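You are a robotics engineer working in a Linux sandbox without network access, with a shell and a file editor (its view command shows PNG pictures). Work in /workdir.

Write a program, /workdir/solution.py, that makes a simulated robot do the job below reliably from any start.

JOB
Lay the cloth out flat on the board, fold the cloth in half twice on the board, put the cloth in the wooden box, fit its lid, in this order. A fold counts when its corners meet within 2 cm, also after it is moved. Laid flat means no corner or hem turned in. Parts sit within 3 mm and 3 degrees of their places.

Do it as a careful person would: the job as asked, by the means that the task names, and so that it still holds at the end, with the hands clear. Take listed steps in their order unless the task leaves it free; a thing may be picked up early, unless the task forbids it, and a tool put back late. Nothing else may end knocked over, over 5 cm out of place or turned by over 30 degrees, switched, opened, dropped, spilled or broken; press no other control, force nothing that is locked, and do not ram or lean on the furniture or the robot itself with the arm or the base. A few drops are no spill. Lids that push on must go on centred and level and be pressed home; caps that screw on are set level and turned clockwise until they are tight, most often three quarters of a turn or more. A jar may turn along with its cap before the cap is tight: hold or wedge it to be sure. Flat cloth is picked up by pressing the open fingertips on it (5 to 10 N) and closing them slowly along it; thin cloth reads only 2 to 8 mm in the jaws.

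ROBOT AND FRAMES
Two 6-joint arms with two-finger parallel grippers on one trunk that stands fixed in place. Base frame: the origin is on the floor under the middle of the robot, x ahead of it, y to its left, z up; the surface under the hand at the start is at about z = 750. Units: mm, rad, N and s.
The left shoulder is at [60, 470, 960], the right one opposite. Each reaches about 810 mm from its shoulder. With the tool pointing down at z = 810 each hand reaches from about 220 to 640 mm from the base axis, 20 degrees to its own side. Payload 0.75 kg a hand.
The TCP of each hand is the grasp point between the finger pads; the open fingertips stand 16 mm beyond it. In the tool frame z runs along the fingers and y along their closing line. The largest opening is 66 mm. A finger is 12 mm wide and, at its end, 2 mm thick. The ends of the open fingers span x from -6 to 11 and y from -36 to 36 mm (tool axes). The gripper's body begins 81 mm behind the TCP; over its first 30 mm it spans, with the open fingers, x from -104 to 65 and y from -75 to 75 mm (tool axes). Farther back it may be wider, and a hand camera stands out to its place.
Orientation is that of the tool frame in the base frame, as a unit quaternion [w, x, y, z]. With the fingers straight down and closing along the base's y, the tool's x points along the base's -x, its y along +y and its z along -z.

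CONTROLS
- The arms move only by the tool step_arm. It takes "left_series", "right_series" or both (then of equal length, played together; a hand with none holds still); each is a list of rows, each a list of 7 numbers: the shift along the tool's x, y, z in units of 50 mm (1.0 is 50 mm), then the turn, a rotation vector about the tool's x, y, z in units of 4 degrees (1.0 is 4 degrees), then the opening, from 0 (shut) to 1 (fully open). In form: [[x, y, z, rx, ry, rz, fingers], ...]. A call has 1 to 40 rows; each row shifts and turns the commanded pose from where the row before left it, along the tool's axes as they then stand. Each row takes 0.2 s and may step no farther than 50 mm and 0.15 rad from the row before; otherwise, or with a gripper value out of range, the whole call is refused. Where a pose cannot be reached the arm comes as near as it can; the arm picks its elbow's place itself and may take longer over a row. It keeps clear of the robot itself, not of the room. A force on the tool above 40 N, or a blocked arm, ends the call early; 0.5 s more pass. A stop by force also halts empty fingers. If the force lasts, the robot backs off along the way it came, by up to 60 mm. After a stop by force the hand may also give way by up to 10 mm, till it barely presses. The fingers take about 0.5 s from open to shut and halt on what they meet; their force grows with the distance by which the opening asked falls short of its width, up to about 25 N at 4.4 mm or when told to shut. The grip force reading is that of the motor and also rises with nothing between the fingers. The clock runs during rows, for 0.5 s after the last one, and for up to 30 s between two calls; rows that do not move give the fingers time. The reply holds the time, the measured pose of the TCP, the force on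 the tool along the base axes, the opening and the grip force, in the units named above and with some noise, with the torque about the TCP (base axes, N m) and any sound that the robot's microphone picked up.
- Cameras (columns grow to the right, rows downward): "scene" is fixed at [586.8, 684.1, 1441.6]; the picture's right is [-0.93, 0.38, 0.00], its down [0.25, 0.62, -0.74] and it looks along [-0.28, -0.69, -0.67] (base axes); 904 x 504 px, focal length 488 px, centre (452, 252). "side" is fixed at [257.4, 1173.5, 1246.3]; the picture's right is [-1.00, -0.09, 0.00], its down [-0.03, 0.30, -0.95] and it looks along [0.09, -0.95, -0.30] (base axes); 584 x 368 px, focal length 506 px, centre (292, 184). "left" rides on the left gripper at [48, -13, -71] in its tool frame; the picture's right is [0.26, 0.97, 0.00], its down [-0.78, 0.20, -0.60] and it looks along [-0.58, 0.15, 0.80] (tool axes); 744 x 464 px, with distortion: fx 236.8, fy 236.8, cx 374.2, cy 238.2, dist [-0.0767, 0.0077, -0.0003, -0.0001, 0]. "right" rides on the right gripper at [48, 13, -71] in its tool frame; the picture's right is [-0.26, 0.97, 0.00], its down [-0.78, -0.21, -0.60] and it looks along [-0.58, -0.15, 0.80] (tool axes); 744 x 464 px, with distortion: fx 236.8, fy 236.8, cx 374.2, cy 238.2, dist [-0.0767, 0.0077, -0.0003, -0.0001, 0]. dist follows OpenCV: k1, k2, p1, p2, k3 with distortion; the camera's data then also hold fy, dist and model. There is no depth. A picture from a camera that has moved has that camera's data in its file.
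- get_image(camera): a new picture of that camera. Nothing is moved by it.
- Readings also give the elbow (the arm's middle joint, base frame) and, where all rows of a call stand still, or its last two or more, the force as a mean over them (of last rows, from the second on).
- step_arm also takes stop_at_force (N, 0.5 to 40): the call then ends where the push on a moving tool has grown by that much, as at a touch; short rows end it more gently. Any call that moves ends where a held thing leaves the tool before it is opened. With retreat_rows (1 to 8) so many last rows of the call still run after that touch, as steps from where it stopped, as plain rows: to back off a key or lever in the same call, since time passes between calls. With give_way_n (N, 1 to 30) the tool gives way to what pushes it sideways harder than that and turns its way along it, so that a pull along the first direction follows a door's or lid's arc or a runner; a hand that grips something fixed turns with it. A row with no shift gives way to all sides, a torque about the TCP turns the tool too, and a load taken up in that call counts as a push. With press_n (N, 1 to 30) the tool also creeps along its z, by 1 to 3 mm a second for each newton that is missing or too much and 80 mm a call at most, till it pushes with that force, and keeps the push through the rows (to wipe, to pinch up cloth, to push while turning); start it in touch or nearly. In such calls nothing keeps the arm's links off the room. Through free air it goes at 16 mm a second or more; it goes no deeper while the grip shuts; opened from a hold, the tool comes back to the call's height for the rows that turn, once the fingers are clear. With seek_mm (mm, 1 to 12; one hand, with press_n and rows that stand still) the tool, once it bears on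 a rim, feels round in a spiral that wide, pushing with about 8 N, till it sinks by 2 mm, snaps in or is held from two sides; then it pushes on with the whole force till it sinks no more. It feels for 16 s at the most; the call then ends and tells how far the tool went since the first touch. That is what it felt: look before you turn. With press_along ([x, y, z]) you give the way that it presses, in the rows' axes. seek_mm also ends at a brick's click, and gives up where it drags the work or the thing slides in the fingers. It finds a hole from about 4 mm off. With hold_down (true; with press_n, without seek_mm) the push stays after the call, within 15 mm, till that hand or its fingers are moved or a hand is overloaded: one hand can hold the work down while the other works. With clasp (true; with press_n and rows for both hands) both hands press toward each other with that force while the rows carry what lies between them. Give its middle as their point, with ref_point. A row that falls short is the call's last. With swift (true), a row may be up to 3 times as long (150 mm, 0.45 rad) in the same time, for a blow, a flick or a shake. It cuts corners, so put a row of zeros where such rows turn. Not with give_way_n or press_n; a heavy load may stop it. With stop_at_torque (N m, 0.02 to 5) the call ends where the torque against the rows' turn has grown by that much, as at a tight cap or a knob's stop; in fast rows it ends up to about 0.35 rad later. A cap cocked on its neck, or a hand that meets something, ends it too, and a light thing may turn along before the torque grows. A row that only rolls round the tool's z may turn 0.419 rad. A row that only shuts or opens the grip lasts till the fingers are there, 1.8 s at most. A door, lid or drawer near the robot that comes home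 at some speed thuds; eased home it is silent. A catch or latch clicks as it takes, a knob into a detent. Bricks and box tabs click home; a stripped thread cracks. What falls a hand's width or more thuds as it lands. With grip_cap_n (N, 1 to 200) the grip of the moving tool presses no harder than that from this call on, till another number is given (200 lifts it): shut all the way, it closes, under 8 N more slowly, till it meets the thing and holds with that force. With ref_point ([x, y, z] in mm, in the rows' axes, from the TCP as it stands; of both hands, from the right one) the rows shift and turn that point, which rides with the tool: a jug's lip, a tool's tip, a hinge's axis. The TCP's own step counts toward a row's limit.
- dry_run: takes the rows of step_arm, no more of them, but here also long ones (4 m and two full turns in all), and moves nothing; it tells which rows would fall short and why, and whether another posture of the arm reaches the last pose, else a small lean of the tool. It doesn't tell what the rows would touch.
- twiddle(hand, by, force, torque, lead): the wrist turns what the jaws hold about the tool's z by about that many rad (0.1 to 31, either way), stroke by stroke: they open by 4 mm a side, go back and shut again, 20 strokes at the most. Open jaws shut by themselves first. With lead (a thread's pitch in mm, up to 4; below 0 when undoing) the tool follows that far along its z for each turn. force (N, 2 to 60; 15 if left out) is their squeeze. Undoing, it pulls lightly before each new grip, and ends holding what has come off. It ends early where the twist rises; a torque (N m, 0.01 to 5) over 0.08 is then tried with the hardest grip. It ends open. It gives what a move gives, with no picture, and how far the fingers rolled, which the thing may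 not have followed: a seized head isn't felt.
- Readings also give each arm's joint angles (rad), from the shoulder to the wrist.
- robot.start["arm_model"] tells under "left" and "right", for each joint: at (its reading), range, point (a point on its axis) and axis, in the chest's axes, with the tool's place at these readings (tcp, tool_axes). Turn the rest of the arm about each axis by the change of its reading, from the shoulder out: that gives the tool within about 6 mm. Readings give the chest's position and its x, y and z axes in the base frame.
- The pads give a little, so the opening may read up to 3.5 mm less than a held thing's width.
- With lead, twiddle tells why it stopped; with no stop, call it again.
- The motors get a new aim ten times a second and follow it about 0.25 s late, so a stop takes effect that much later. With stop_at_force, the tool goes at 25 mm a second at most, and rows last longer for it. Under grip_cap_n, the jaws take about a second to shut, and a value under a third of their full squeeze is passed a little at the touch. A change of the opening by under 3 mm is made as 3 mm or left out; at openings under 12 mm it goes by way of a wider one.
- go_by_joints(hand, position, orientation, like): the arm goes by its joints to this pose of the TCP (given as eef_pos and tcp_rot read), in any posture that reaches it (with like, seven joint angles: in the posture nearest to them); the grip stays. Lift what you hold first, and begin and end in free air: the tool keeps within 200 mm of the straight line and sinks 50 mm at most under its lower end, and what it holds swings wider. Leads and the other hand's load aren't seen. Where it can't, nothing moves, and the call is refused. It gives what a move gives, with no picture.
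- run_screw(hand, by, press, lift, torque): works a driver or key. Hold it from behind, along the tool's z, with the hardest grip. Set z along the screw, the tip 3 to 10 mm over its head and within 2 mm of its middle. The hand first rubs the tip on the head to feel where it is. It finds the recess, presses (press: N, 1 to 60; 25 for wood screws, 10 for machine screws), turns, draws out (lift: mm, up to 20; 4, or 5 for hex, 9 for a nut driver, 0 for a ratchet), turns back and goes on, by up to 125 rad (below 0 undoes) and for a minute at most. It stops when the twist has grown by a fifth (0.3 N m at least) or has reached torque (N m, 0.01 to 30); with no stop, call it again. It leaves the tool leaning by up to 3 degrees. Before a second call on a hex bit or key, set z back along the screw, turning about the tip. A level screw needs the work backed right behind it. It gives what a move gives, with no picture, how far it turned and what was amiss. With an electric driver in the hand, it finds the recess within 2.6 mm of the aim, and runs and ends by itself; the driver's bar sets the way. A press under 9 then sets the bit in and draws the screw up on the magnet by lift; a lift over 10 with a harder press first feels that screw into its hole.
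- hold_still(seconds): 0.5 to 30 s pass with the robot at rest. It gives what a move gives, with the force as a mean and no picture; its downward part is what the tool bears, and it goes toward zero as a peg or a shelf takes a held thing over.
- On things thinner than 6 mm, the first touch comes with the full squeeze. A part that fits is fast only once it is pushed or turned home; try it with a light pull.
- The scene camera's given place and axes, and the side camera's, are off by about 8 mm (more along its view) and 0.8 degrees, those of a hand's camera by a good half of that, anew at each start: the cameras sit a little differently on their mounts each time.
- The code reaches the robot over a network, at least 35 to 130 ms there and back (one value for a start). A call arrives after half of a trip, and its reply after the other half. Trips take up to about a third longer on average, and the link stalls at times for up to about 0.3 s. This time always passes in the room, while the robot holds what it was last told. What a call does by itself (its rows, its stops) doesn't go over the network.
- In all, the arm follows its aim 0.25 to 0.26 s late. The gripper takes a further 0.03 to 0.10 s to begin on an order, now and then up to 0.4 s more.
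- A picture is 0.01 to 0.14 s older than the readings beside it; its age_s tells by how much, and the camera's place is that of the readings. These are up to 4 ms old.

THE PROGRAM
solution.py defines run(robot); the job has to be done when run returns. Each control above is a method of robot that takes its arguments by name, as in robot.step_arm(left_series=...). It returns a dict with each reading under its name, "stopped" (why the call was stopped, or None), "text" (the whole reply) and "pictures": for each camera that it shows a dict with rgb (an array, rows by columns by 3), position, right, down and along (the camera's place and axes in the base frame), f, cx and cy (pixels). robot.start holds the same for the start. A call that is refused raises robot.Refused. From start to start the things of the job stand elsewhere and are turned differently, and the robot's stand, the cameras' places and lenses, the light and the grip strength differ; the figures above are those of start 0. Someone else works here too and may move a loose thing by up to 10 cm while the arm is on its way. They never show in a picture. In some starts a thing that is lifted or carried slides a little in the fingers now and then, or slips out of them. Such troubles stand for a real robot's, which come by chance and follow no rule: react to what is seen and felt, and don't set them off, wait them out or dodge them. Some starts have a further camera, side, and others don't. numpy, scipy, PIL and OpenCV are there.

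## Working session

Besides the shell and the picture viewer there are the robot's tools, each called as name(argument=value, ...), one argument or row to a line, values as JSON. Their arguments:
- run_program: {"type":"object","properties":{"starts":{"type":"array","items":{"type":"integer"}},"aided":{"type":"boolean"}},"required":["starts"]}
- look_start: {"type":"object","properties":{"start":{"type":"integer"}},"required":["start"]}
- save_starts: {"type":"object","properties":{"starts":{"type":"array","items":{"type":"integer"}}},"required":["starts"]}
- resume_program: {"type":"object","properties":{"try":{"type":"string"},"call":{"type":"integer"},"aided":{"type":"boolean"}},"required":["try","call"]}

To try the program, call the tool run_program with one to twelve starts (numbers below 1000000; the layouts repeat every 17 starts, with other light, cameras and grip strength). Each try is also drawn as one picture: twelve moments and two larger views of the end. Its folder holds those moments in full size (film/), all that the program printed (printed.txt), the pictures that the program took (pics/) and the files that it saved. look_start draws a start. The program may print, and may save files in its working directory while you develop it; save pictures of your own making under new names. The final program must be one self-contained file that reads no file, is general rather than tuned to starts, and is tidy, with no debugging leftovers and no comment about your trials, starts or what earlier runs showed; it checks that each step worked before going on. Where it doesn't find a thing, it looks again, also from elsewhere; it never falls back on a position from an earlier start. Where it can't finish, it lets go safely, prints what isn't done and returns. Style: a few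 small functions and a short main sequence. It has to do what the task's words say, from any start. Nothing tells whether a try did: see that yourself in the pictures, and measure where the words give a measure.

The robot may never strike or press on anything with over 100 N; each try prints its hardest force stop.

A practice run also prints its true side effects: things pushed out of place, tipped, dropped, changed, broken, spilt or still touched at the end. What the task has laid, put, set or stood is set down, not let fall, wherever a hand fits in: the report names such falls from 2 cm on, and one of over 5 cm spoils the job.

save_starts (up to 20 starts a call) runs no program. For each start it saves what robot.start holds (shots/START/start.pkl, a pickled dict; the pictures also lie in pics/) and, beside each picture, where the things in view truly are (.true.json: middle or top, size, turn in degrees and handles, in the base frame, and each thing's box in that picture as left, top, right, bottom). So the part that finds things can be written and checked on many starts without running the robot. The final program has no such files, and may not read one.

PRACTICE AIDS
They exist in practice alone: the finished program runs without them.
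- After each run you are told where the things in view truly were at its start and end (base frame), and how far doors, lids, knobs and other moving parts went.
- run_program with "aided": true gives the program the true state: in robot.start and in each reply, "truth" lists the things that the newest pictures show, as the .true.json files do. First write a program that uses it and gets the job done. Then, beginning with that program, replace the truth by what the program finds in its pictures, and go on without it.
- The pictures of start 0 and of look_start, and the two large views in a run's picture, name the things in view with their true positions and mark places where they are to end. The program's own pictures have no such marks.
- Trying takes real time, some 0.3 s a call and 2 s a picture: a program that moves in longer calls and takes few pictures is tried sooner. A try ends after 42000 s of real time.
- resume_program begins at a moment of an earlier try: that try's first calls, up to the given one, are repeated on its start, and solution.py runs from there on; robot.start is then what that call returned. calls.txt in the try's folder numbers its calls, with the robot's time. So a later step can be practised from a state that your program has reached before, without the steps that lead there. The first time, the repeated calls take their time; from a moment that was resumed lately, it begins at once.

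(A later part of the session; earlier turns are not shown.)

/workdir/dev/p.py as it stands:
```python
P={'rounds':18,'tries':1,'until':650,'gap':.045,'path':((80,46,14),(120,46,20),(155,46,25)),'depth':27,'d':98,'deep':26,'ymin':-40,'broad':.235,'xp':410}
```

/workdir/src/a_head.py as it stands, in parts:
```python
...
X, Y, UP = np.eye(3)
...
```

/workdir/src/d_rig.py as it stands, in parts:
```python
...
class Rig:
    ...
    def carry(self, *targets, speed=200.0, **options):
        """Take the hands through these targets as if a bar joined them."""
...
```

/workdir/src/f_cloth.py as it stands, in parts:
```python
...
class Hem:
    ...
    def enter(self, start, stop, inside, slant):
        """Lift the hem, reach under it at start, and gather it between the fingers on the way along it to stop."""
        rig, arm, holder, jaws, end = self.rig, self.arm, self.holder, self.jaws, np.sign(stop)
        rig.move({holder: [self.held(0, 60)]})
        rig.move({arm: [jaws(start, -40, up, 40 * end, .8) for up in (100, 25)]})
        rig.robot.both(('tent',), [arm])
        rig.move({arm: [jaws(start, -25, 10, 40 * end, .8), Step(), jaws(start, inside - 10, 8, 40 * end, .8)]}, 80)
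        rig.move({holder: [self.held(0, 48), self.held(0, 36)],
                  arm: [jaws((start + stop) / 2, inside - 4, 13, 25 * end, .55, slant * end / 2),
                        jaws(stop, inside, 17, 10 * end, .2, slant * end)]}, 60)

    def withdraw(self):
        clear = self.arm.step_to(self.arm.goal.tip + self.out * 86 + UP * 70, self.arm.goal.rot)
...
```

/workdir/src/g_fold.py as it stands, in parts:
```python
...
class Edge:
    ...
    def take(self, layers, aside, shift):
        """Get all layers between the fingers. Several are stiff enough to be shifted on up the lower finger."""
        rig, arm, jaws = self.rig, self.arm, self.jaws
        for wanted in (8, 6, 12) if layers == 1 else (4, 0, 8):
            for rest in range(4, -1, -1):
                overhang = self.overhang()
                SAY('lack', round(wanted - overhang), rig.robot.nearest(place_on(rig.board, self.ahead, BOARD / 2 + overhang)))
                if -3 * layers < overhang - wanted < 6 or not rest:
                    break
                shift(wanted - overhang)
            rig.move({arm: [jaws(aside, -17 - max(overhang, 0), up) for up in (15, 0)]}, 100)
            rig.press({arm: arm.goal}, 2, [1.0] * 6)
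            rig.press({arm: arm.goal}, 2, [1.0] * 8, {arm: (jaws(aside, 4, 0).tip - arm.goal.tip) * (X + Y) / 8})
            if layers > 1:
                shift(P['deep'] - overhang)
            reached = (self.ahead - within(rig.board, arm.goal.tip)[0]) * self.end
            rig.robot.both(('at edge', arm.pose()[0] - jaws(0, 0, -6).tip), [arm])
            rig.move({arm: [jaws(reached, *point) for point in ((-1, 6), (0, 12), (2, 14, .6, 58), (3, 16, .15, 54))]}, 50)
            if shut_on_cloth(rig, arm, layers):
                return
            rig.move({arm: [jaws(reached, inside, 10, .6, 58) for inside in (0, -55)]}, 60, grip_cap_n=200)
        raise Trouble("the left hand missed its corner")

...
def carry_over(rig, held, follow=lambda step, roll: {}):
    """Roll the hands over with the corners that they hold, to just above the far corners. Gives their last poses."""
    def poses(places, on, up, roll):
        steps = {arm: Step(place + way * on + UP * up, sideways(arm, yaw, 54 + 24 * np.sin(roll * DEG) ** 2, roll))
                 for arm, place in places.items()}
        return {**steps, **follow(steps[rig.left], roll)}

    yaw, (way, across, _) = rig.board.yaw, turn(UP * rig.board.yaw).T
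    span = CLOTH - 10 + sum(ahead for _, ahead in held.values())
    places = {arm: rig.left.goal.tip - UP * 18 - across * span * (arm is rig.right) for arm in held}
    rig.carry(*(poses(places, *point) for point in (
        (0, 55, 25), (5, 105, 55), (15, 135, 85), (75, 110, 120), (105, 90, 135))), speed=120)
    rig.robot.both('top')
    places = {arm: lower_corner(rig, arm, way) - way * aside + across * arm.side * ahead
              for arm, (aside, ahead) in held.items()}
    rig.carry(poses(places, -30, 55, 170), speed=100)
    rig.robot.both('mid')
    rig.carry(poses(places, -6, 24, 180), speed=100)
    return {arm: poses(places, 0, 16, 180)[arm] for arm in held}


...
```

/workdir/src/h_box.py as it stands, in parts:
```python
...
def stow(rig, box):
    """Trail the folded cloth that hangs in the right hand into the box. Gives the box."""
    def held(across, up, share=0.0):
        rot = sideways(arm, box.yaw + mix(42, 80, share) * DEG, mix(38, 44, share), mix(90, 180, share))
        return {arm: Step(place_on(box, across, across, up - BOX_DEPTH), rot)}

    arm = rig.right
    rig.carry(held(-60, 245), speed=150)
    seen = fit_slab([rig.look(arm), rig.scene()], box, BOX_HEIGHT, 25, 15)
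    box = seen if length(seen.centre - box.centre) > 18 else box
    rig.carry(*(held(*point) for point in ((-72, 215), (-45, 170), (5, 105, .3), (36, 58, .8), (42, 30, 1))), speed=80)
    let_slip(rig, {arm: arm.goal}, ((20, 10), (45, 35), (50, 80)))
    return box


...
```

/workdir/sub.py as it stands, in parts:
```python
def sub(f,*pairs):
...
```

View /workdir/tmp/a.png

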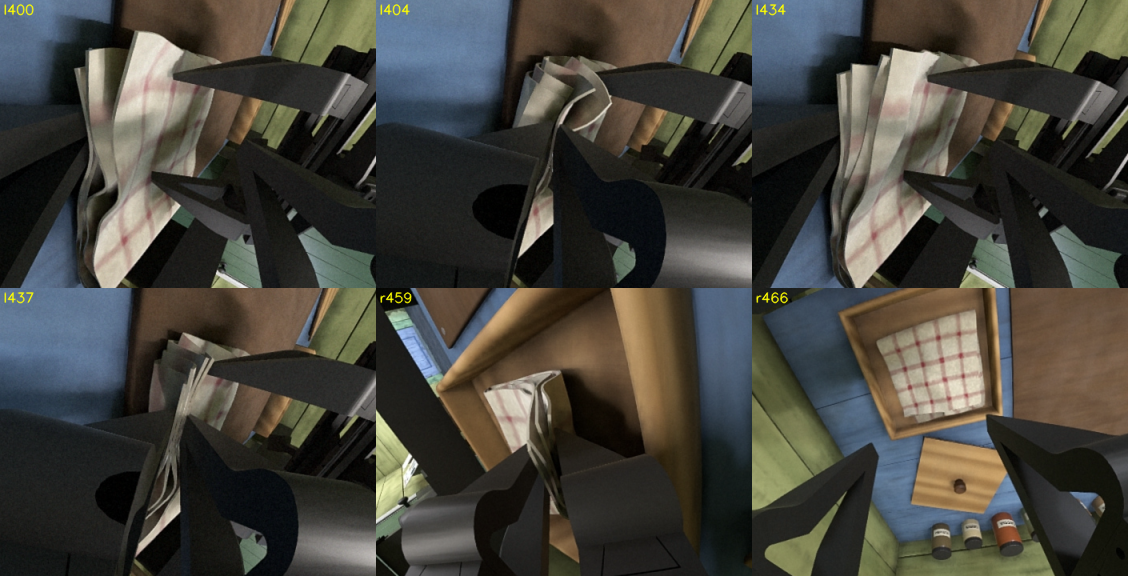

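```bash
cd /workdir; python3 - <<'E'
from sub import sub
sub('src/g_fold.py',"for point in ((-1, 6), (0, 12), (2, 14, .6, 58), (3, 16, .15, 54))]}, 50)","for point in (\n                (-2, 4), (-1, 6, .7, 59), (1, 8, .4, 56), (2, 10, .12, 54))]}, 16)",
"rig.left.goal.tip - UP * 18 - across","rig.left.goal.tip - UP * 13 - across")
sub('src/h_box.py',"held(-60, 245)","held(-55, 245)",("    rig.carry(*(held(*point) for point in ((-72","    let_slip"),'''    rig.carry(*(held(*point) for point in (
        (-58, 205), (-80, 186), (-54, 160), (-4, 103, .3), (28, 58, .8), (35, 30, 1))), speed=80)
''')
sub('src/f_cloth.py',"slant * end)]}, 60)\n\n    def withdraw","slant * end)]}, 40)\n\n    def withdraw")
E
./mk.py dev/p.py+dev/e20.py
```

```text
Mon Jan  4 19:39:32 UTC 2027
```

run_program(
  starts=[0,2,3,5,6,7,9,11,13,14,15,16],
  aided=true,
)

```text
start 0: the program ran to its end; ended at 650 s after 271 calls; force stops 0; side effects: none; picture: runs/110_start0/film.png
truly, at the start (base frame, mm): cloth middle [456.0, 279.0, 765.0], its own corners [[426.0, 346.0, 745.0], [372.0, 281.0, 751.0], [552.0, 269.0, 745.0], [464.0, 349.0, 746.0]], 23% lying open; board top [398.0, -69.0, 750.0], turned -91.0 degrees; cloth box top [301.0, -417.0, 750.0], turned -91.0 degrees; wooden lid middle [562.0, -417.0, 766.0], turned -73.0 degrees; wooden box middle [301.0, -417.0, 767.0], turned -91.0 degrees
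truly, at the end (base frame, mm): cloth middle [353.0, 1.0, 757.0], its own corners [[283.0, 167.0, 750.0], [478.0, 120.0, 773.0], [451.0, -168.0, 765.0], [246.0, -57.0, 774.0]], 67% lying open; board top [398.0, -69.0, 750.0], turned -91.0 degrees; cloth box top [301.0, -417.0, 750.0], turned -91.0 degrees; wooden lid middle [562.0, -417.0, 766.0], turned -73.0 degrees

start 2: the program ran to its end; ended at 763 s after 424 calls; force stops 0; side effects: paste cloth is still touched; picture: runs/110_start2/film.png
truly, at the start (base frame, mm): cloth middle [427.0, 351.0, 755.0], its own corners [[405.0, 417.0, 734.0], [342.0, 364.0, 741.0], [535.0, 308.0, 734.0], [442.0, 409.0, 734.0]], 22% lying open; board top [421.0, -32.0, 739.0], turned -91.0 degrees; cloth box top [324.0, -381.0, 739.0], turned -91.0 degrees; wooden lid middle [600.0, -383.0, 755.0], turned -117.0 degrees; wooden box middle [324.0, -381.0, 755.0], turned -91.0 degrees
truly, at the end (base frame, mm): cloth middle [351.0, 116.0, 746.0], its own corners [[375.0, 208.0, 746.0], [417.0, 173.0, 752.0], [395.0, 215.0, 745.0], [412.0, 195.0, 751.0]], 26% lying open; board top [421.0, -32.0, 739.0], turned -91.0 degrees; cloth box top [324.0, -381.0, 739.0], turned -91.0 degrees; wooden lid middle [600.0, -383.0, 755.0], turned -117.0 degrees; myrrh jar middle [790.0, 216.0, 771.0], turned -111.0 degrees; clove jar middle [792.0, 311.0, 788.0], turned -96.0 degrees; juniper jar middle [803.0, 114.0, 780.0], turned -103.0 degrees

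start 3: the program ran to its end; ended at 739 s after 408 calls; force stops 0; side effects: paste cloth is still touched; picture: runs/110_start3/film.png
truly, at the start (base frame, mm): cloth middle [487.0, 199.0, 766.0], its own corners [[453.0, 255.0, 745.0], [396.0, 208.0, 755.0], [607.0, 171.0, 745.0], [484.0, 267.0, 747.0]], 25% lying open; board top [454.0, -141.0, 750.0], turned -91.0 degrees; cloth box top [360.0, -490.0, 750.0], turned -91.0 degrees; wooden lid middle [607.0, -522.0, 766.0], turned 91.0 degrees; wooden box middle [360.0, -490.0, 767.0], turned -91.0 degrees
truly, at the end (base frame, mm): cloth middle [334.0, 20.0, 754.0], its own corners [[406.0, 102.0, 751.0], [406.0, 100.0, 747.0], [408.0, 90.0, 749.0], [406.0, 83.0, 745.0]], 27% lying open; board top [454.0, -141.0, 750.0], turned -91.0 degrees; cloth box top [360.0, -494.0, 750.0], turned -91.0 degrees; wooden lid middle [607.0, -522.0, 766.0], turned 91.0 degrees; myrrh jar middle [821.0, 110.0, 782.0], turned -110.0 degrees; clove jar middle [822.0, 205.0, 799.0], turned -96.0 degrees

start 5: the program ran to its end; ended at 655 s after 353 calls; force stops 0; side effects: paste cloth is still touched; picture: runs/110_start5/film.png
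truly, at the start (base frame, mm): cloth middle [425.0, 282.0, 755.0], its own corners [[371.0, 321.0, 740.0], [341.0, 250.0, 742.0], [534.0, 302.0, 740.0], [398.0, 356.0, 741.0]], 24% lying open; board top [431.0, -74.0, 745.0], turned -85.0 degrees; cloth box top [370.0, -430.0, 745.0], turned -85.0 degrees; wooden lid middle [656.0, -426.0, 761.0], turned 100.0 degrees; wooden box middle [370.0, -430.0, 761.0], turned -85.0 degrees
truly, at the end (base frame, mm): cloth middle [451.0, -36.0, 759.0], its own corners [[394.0, -59.0, 774.0], [396.0, -57.0, 774.0], [396.0, -57.0, 778.0], [401.0, -58.0, 768.0]], 15% lying open; board top [431.0, -74.0, 745.0], turned -85.0 degrees; cloth box top [370.0, -430.0, 745.0], turned -85.0 degrees; wooden lid middle [656.0, -426.0, 761.0], turned 100.0 degrees; wooden box middle [370.0, -430.0, 761.0], turned -85.0 degrees; laurel jar middle [805.0, -73.0, 777.0], turned -86.0 degrees; benzoin jar middle [810.0, 27.0, 794.0], turned -68.0 degrees; juniper jar middle [796.0, 111.0, 786.0], turned -97.0 degrees; sage jar middle [807.0, -199.0, 786.0], turned -83.0 degrees; myrrh jar middle [773.0, 211.0, 777.0], turned -105.0 degrees

start 6: the program ran to its end; ended at 780 s after 423 calls; force stops 1, the hardest at 40 N; side effects: paste cloth is still touched; picture: runs/110_start6/film.png
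truly, at the start (base frame, mm): cloth middle [356.0, 301.0, 768.0], its own corners [[333.0, 369.0, 747.0], [271.0, 315.0, 758.0], [458.0, 265.0, 748.0], [373.0, 369.0, 750.0]], 23% lying open; board top [438.0, -94.0, 752.0], turned -84.0 degrees; cloth box top [384.0, -452.0, 752.0], turned -84.0 degrees; wooden lid middle [663.0, -409.0, 768.0], turned -90.0 degrees; wooden box middle [384.0, -452.0, 769.0], turned -84.0 degrees
truly, at the end (base frame, mm): cloth middle [350.0, 34.0, 758.0], its own corners [[410.0, 133.0, 754.0], [406.0, 120.0, 753.0], [422.0, 86.0, 753.0], [396.0, 131.0, 755.0]], 27% lying open; board top [438.0, -94.0, 752.0], turned -84.0 degrees; cloth box top [381.0, -460.0, 752.0], turned -87.0 degrees; wooden lid middle [663.0, -409.0, 768.0], turned -90.0 degrees; myrrh jar middle [774.0, 197.0, 784.0], turned -104.0 degrees; clove jar middle [765.0, 291.0, 801.0], turned -89.0 degrees; juniper jar middle [799.0, 98.0, 793.0], turned -96.0 degrees; sandal jar middle [774.0, 378.0, 793.0], turned -83.0 degrees

start 7: the program ran to its end; ended at 697 s after 363 calls; force stops 1, the hardest at 40 N; side effects: none; picture: runs/110_start7/film.png
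truly, at the start (base frame, mm): cloth middle [321.0, 296.0, 769.0], its own corners [[306.0, 359.0, 750.0], [242.0, 328.0, 757.0], [417.0, 240.0, 752.0], [363.0, 367.0, 752.0]], 25% lying open; board top [369.0, -66.0, 756.0], turned -90.0 degrees; cloth box top [282.0, -415.0, 755.0], turned -90.0 degrees; wooden lid middle [532.0, -469.0, 771.0], turned 93.0 degrees; wooden box middle [282.0, -415.0, 772.0], turned -90.0 degrees
truly, at the end (base frame, mm): cloth middle [293.0, -404.0, 763.0], its own corners [[334.0, -313.0, 762.0], [341.0, -321.0, 757.0], [353.0, -326.0, 758.0], [360.0, -331.0, 756.0]], 26% lying open; board top [369.0, -66.0, 756.0], turned -90.0 degrees; cloth box top [285.0, -410.0, 755.0], turned -90.0 degrees; wooden lid middle [286.0, -409.0, 809.0], turned 90.0 degrees; wooden box middle [285.0, -410.0, 772.0], turned -90.0 degrees

start 9: the program ran to its end; ended at 709 s after 371 calls; force stops 0; side effects: paste cloth is still touched; picture: runs/110_start9/film.png
truly, at the start (base frame, mm): cloth middle [389.0, 301.0, 766.0], its own corners [[349.0, 350.0, 752.0], [296.0, 307.0, 751.0], [491.0, 280.0, 749.0], [386.0, 388.0, 749.0]], 29% lying open; board top [394.0, -67.0, 754.0], turned -89.0 degrees; cloth box top [312.0, -419.0, 754.0], turned -89.0 degrees; wooden lid middle [577.0, -407.0, 770.0], turned 165.0 degrees; wooden box middle [312.0, -419.0, 770.0], turned -89.0 degrees
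truly, at the end (base frame, mm): cloth middle [329.0, 85.0, 759.0], its own corners [[399.0, 163.0, 752.0], [408.0, 141.0, 755.0], [391.0, 171.0, 760.0], [396.0, 168.0, 752.0]], 26% lying open; board top [394.0, -67.0, 754.0], turned -89.0 degrees; cloth box top [312.0, -419.0, 754.0], turned -89.0 degrees; wooden lid middle [577.0, -407.0, 770.0], turned 165.0 degrees; myrrh jar middle [752.0, 196.0, 786.0], turned -109.0 degrees; clove jar middle [750.0, 291.0, 803.0], turned -94.0 degrees; juniper jar middle [769.0, 95.0, 795.0], turned -100.0 degrees; sandal jar middle [767.0, 377.0, 795.0], turned -88.0 degrees; benzoin jar middle [779.0, 11.0, 803.0], turned -71.0 degrees

start 11: the program ran to its end; ended at 922 s after 474 calls; force stops 0; side effects: paste cloth is still touched; picture: runs/110_start11/film.png
truly, at the start (base frame, mm): cloth middle [427.0, 307.0, 763.0], its own corners [[422.0, 394.0, 749.0], [361.0, 345.0, 761.0], [510.0, 234.0, 749.0], [477.0, 372.0, 751.0]], 25% lying open; board top [431.0, -74.0, 754.0], turned -92.0 degrees; cloth box top [329.0, -421.0, 754.0], turned -92.0 degrees; wooden lid middle [579.0, -428.0, 770.0], turned -96.0 degrees; wooden box middle [329.0, -421.0, 770.0], turned -92.0 degrees; sage jar middle [790.0, -243.0, 795.0], turned -90.0 degrees; cassia jar middle [806.0, -330.0, 803.0], turned -111.0 degrees; orris jar middle [802.0, -429.0, 786.0], turned -104.0 degrees
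truly, at the end (base frame, mm): cloth middle [408.0, 60.0, 757.0], its own corners [[539.0, 131.0, 760.0], [584.0, 108.0, 755.0], [276.0, 173.0, 749.0], [256.0, 137.0, 755.0]], 54% lying open; board top [431.0, -74.0, 754.0], turned -92.0 degrees; cloth box top [329.0, -421.0, 754.0], turned -92.0 degrees; wooden lid middle [579.0, -428.0, 770.0], turned -96.0 degrees

start 13: the program ran to its end; ended at 709 s after 358 calls; force stops 0; side effects: none; picture: runs/110_start13/film.png
truly, at the start (base frame, mm): cloth middle [390.0, 260.0, 756.0], its own corners [[355.0, 322.0, 738.0], [307.0, 257.0, 745.0], [493.0, 251.0, 738.0], [411.0, 340.0, 740.0]], 24% lying open; board top [402.0, -98.0, 744.0], turned -87.0 degrees; cloth box top [328.0, -451.0, 743.0], turned -87.0 degrees; wooden lid middle [594.0, -451.0, 759.0], turned -84.0 degrees; wooden box middle [328.0, -451.0, 760.0], turned -87.0 degrees
truly, at the end (base frame, mm): cloth middle [402.0, -52.0, 746.0], its own corners [[546.0, 114.0, 744.0], [253.0, 92.0, 763.0], [254.0, -214.0, 744.0], [562.0, -198.0, 746.0]], 98% lying open; board top [402.0, -98.0, 744.0], turned -87.0 degrees; cloth box top [328.0, -451.0, 743.0], turned -87.0 degrees; wooden lid middle [594.0, -451.0, 759.0], turned -84.0 degrees

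start 14: the program ran to its end; ended at 616 s after 345 calls; force stops 0; side effects: paste cloth is still touched; picture: runs/110_start14/film.png
truly, at the start (base frame, mm): cloth middle [447.0, 299.0, 765.0], its own corners [[394.0, 377.0, 748.0], [351.0, 290.0, 754.0], [552.0, 300.0, 748.0], [452.0, 386.0, 749.0]], 26% lying open; board top [450.0, -93.0, 754.0], turned -93.0 degrees; cloth box top [342.0, -438.0, 754.0], turned -93.0 degrees; wooden lid middle [626.0, -522.0, 770.0], turned -92.0 degrees; wooden box middle [342.0, -438.0, 770.0], turned -93.0 degrees
truly, at the end (base frame, mm): cloth middle [334.0, 54.0, 758.0], its own corners [[405.0, 139.0, 748.0], [405.0, 123.0, 754.0], [415.0, 102.0, 757.0], [395.0, 141.0, 754.0]], 27% lying open; board top [450.0, -93.0, 754.0], turned -93.0 degrees; cloth box top [333.0, -459.0, 754.0], turned -99.0 degrees; wooden lid middle [626.0, -522.0, 770.0], turned -92.0 degrees; myrrh jar middle [826.0, 143.0, 786.0], turned -113.0 degrees

start 15: the program ran to its end; ended at 603 s after 307 calls; force stops 0; side effects: none; picture: runs/110_start15/film.png
truly, at the start (base frame, mm): cloth middle [402.0, 184.0, 750.0], its own corners [[368.0, 258.0, 733.0], [312.0, 191.0, 742.0], [514.0, 163.0, 733.0], [408.0, 263.0, 734.0]], 25% lying open; board top [374.0, -134.0, 738.0], turned -94.0 degrees; cloth box top [258.0, -473.0, 738.0], turned -94.0 degrees; wooden lid middle [501.0, -542.0, 754.0], turned -176.0 degrees; wooden box middle [258.0, -473.0, 755.0], turned -94.0 degrees
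truly, at the end (base frame, mm): cloth middle [424.0, -45.0, 742.0], its own corners [[549.0, -219.0, 739.0], [340.0, -183.0, 741.0], [275.0, 109.0, 733.0], [588.0, 92.0, 733.0]], 88% lying open; board top [374.0, -134.0, 738.0], turned -94.0 degrees; cloth box top [258.0, -473.0, 738.0], turned -94.0 degrees; wooden lid middle [501.0, -542.0, 754.0], turned -176.0 degrees; wooden box middle [258.0, -473.0, 755.0], turned -94.0 degrees; laurel jar middle [743.0, -190.0, 770.0], turned -94.0 degrees; sage jar middle [726.0, -315.0, 779.0], turned -92.0 degrees; benzoin jar middle [764.0, -93.0, 787.0], turned -77.0 degrees; juniper jar middle [762.0, -7.0, 779.0], turned -106.0 degrees; cassia jar middle [740.0, -404.0, 787.0], turned -113.0 degrees; myrrh jar middle [755.0, 95.0, 770.0], turned -114.0 degrees

start 16: the program ran to its end; ended at 477 s after 232 calls; force stops 0; side effects: none; picture: runs/110_start16/film.png
truly, at the start (base frame, mm): cloth middle [297.0, 347.0, 752.0], its own corners [[270.0, 459.0, 736.0], [210.0, 374.0, 743.0], [396.0, 288.0, 736.0], [329.0, 430.0, 736.0]], 28% lying open; board top [384.0, -1.0, 741.0], turned -84.0 degrees; cloth box top [331.0, -359.0, 741.0], turned -84.0 degrees; wooden lid middle [613.0, -424.0, 757.0], turned -168.0 degrees; wooden box middle [331.0, -359.0, 757.0], turned -84.0 degrees
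truly, at the end (base frame, mm): cloth middle [417.0, 41.0, 745.0], its own corners [[559.0, -108.0, 760.0], [552.0, 200.0, 742.0], [245.0, 166.0, 742.0], [346.0, -33.0, 747.0]], 82% lying open; board top [384.0, -1.0, 741.0], turned -84.0 degrees; cloth box top [331.0, -359.0, 741.0], turned -84.0 degrees; wooden lid middle [613.0, -424.0, 757.0], turned -168.0 degrees; wooden box middle [331.0, -359.0, 757.0], turned -84.0 degrees; laurel jar middle [757.0, 8.0, 773.0], turned -84.0 degrees; sage jar middle [763.0, -117.0, 782.0], turned -81.0 degrees; benzoin jar middle [761.0, 108.0, 790.0], turned -66.0 degrees; cassia jar middle [791.0, -202.0, 790.0], turned -103.0 degrees; juniper jar middle [744.0, 192.0, 782.0], turned -96.0 degrees
```

```bash
cd /workdir; cat > py <<'E'
#!/bin/bash
cd /workdir; ./pz "$@" | sed -E 's/!the_fingers_did_not_catch_the_cloth/!nc/g; s/ !going_on_from_the_pose_as_read:_it_found//g; s/\| Traceback most recent call last: //; s/!<run_path>.Trouble:_the_cloth_could_not_//; s/!a_hand_lost_its_hold/!lost/g; s/\| (held [-0-9]+ [-0-9]+) \[[^]]*\]/\1/g; s/\| lower/lo/g' | tr -d '\n' | sed -E 's/ +/ /g; s/(t=[0-9]{3})/\1\n/g' | cut -c1-1100
E
chmod +x py; sed -i "s/| tr -d '.n' | sed -E 's\/ +\/ \/g; s\/(t=\[0-9\]{3})\/.1.n\/g'//" py; ./py 110
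```

```text
0: 21 SH 19 SH 28 HE 35 HE 38 ST 32 ST 35 SH 41 ST 43 ST 38 ST 33 ST 44 SH 37 ST 67 ST !SystemError t=650
2: 18 SH 29 ST 52 HE 90 TU 91 SL 94 cl 81 PU 96 SL 97 PU 97 SL 97 G1.5 L11 L5 L3 L3 L3 G1.9 held 24 -5 [[20 0 -6 held 36 -63 [[53 -12 -42 lo [-11 8] lo [5 17] 
   #245 chk [3 2 2 -17] 0.48 OFF [22 31] TU 48 
   #267 chk [-17 4 15 -9] 0.49 OFF [31 36] L-4 G1.9 L-28 L1 G2.3 held 31 1 [[29 -1 0] [11 -2 -28 lo [5 4] 
   #347 chk [-4 -3 0 -8] 0.24 OFF [20 25 25 30 42 48] L14 L-2 G2.7 L-29 L6 G0 L-27 L24 L-7 L-3 G4.9 !the_left_hand_missed_its_corner  t=762
3: 20 SH 41 ST 56 HE 92 SL 93 cr 79 PU 93 PU 95 PU 98 SL 100 SL 98 SL 98 G2.7 G1.7 L-34 L-16 L-13 L-7 L3 G1.9 held 25 -7 [[25 -1 -7 held 46 -4 [[37 -6 -4 lo [-1 6] lo [-4 -1] 
   #262 chk [2 -0 0 -6] 0.5 OFF [3 7] TU 48 
   #285 chk [-6 3 0 -1] 0.5 OFF [3 7] L-4 G2.7 held 20 -9 [[9 0 -29] [10 -3 -29 lo [7 -2] 
   #347 chk [5 3 3 3] 0.26 OFF [2 6 11 13 13 16] L11 G4.9 L-35 L7 G8.9 L-27 L6 G8.4 !the_left_hand_missed_its_corner  t=739
5: 22 SH 55 HE 70 HE 75 HE 92 TU 97 PU 98 SL 100 SL 98 G0 G1.8 L6 L3 L2 G1.9 held 26 -5 [[26 -2 -5 held 42 -23 [[36 -18 -39 lo [1 5] lo [-4 1] 
   #197 chk [5 0 -1 -3] 0.49 OFF [4 7] TU 48 
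   #219 chk [2 -1 -1 -1] 0.49 OFF [3 5] L-7 L-5 G2.6 held 4 -27 [[5 -1 -30] [4 -3 -30 lo [-1 -0] 
   #285 chk [3 -1 -4 -1] 0.25 OFF [5 8 8 8 9 12] L-11 L-2 G4.5 G3.8 G3.4 G3.4 !the_right_hand_missed_the_corners  t=655
6: 20 SH 20 SH 24 SH 36 ST 78 SL 87 cr 84 PU 92 PU 95 SL 98 TU 96 PU 97 SL 94 G2 L-19 L-13 L-6 G2 held 23 -8 [[19 -7 -9 held 21 -13 [[22 -20 1 lo [-3 5] lo [0 6] 
   #251 chk [12 2 4 -8] 0.49 OFF [10 25] TU 50 
   #273 chk [7 6 2 -4] 0.5 OFF [11 34] L0 G1.6 L-29 L2 G2.7 held 19 -9 [[12 -5 -21] [1 -4 -17 lo [17 14] 
   #355 chk [19 0 9 -10] 0.26 OFF [14 15 15 36 48 52] L-8 L-2 G3.4 L-24 L0 G3.1 L-20 L-1 G3.2 !the_left_hand_missed_its_corner  t=780
7: 13 SH 27 ST 62 ST 86 SL 93 cr 82 PU 97 SL 98 SL 95 G1.8 L14 L2 G1.8 held 29 0 [[22 0 -3 held 43 -44 [[40 -19 -32 lo [-9 9] lo [4 5] 
   #201 chk [1 -3 -4 -0] 0.5 OFF [12 18] TU 49 
   #223 chk [-3 7 -3 -3] 0.49 OFF [11 20] L0 G2.8 held 19 -13 [[11 0 -27] [12 -4 -15 lo [2 2] 
   #284 chk [5 5 3 4] 0.26 OFF [4 6 8 9 12 17] L7 G4.5 G4.2 | in box 0.23 106 [151 157 154 156] OFF [8 11 13 21 23 32] | lid at [-0.4 1 1] 37.3 | lid at [0.2 1.2 1.3] 37.6 t=693
9: 27 SH 34 HE 37 ST 45 HE 90 SL 95 cr 81 PU 95 PU 96 SL 97 SL 95 G1.9 L18 L2 G1.9 held 28 0 [[24 0 -4 held 30 -28 [[34 -25 -38 lo [-6 5] lo [7 4] 
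   #224 chk [3 1 -3 4] 0.5 OFF [5 24] TU 49 
   #246 chk [0 3 1 -5] 0.49 OFF [6 26] L1 G2.7 held 18 -10 [[7 -1 -25] [11 -4 -23 lo [7 -4] 
   #308 chk [8 1 1 -1] 0.25 OFF [6 6 9 24 30 31] L4 G3.6 L-29 L1 G3.6 L-21 L2 G3.6 !the_left_hand_missed_its_corner  t=708
11: 22 SH 44 HE 76 HE 77 HE 78 SL 84 cr 80 PU 88 PU 89 PU 88 TU 76 SL 80 SL 80 cr 80 PU 88 cl 81 PU 91 PU 96 SL 98 PU 99 SL 97 PU 98 PU 99 G1.6 L16 L6 L2 G1.9 held 24 -5 [[19 -3 -3 held 27 -82 [[43 -2 -45 lo [-10 8] lo [0 43] 
   #397 chk [2 15 2 -18] 0.52 OFF [33 55] TU 50 
   #419 chk [-16 -1 15 -5] 0.52 OFF [39 52] L0 G1.9 L-27 L2 G1.9 L-23 L4 G1.9 !the_left_hand_missed_its_corner  t=921
13: 22 SH 23 SH 37 ST 46 ST 56 ST 89 SL 91 cr 87 PU 95 cr 86 PU 97 SL 98 TU 96 SL 96 cr 89 PU 97 PU 99 TU 95 SL 98 cl 90 PU 96 PU 98 TU 95 SL 95 cl 86 PU 97 PU 99 !one_corner_stays_a_little_blunt !SystemError t=708
14: 24 SH 35 ST 56 HE 93 TU 97 SL 97 cr 86 PU 100 SL 100 SL 100 G1.8 L4 L0 G1.8 held 26 -3 [[22 -1 -7 held 32 -12 [[39 -23 -10 lo [-8 8] lo [9 -4] 
   #197 chk [8 2 5 -3] 0.49 OFF [9 23] TU 50 
   #220 chk [1 9 2 -1] 0.51 OFF [6 24] L9 L1 G2.7 held 18 -6 [[10 -2 -20] [5 -1 -17 lo [12 1] 
   #284 chk [6 5 6 2] 0.26 OFF [9 17 18 24 39 41] L-2 G3.3 L-26 L0 G3.3 L-19 L-1 G3.3 !the_left_hand_missed_its_corner  t=616
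15: 23 SH 18 SH 29 ST 39 !the_way_is_out_of_the_right_hand's_reach 38 ST 56 ST 76 HE 92 TU 92 TU 82 SL 83 SL 87 cr 78 PU 93 PU 96 PU 95 SL 96 TU 93 PU 97 SL 95 SL 95 G0 G0.9 G1 !the_right_hand_missed_its_corner  t=603
16: 24 SH 43 ST 44 ST 60 HE 88 SL 91 cr 80 PU 92 SL 93 cl 82 PU 98 SL 99 SL 98 G2.7 G2.4 G1.1 !the_right_hand_missed_its_corner  t=476
```

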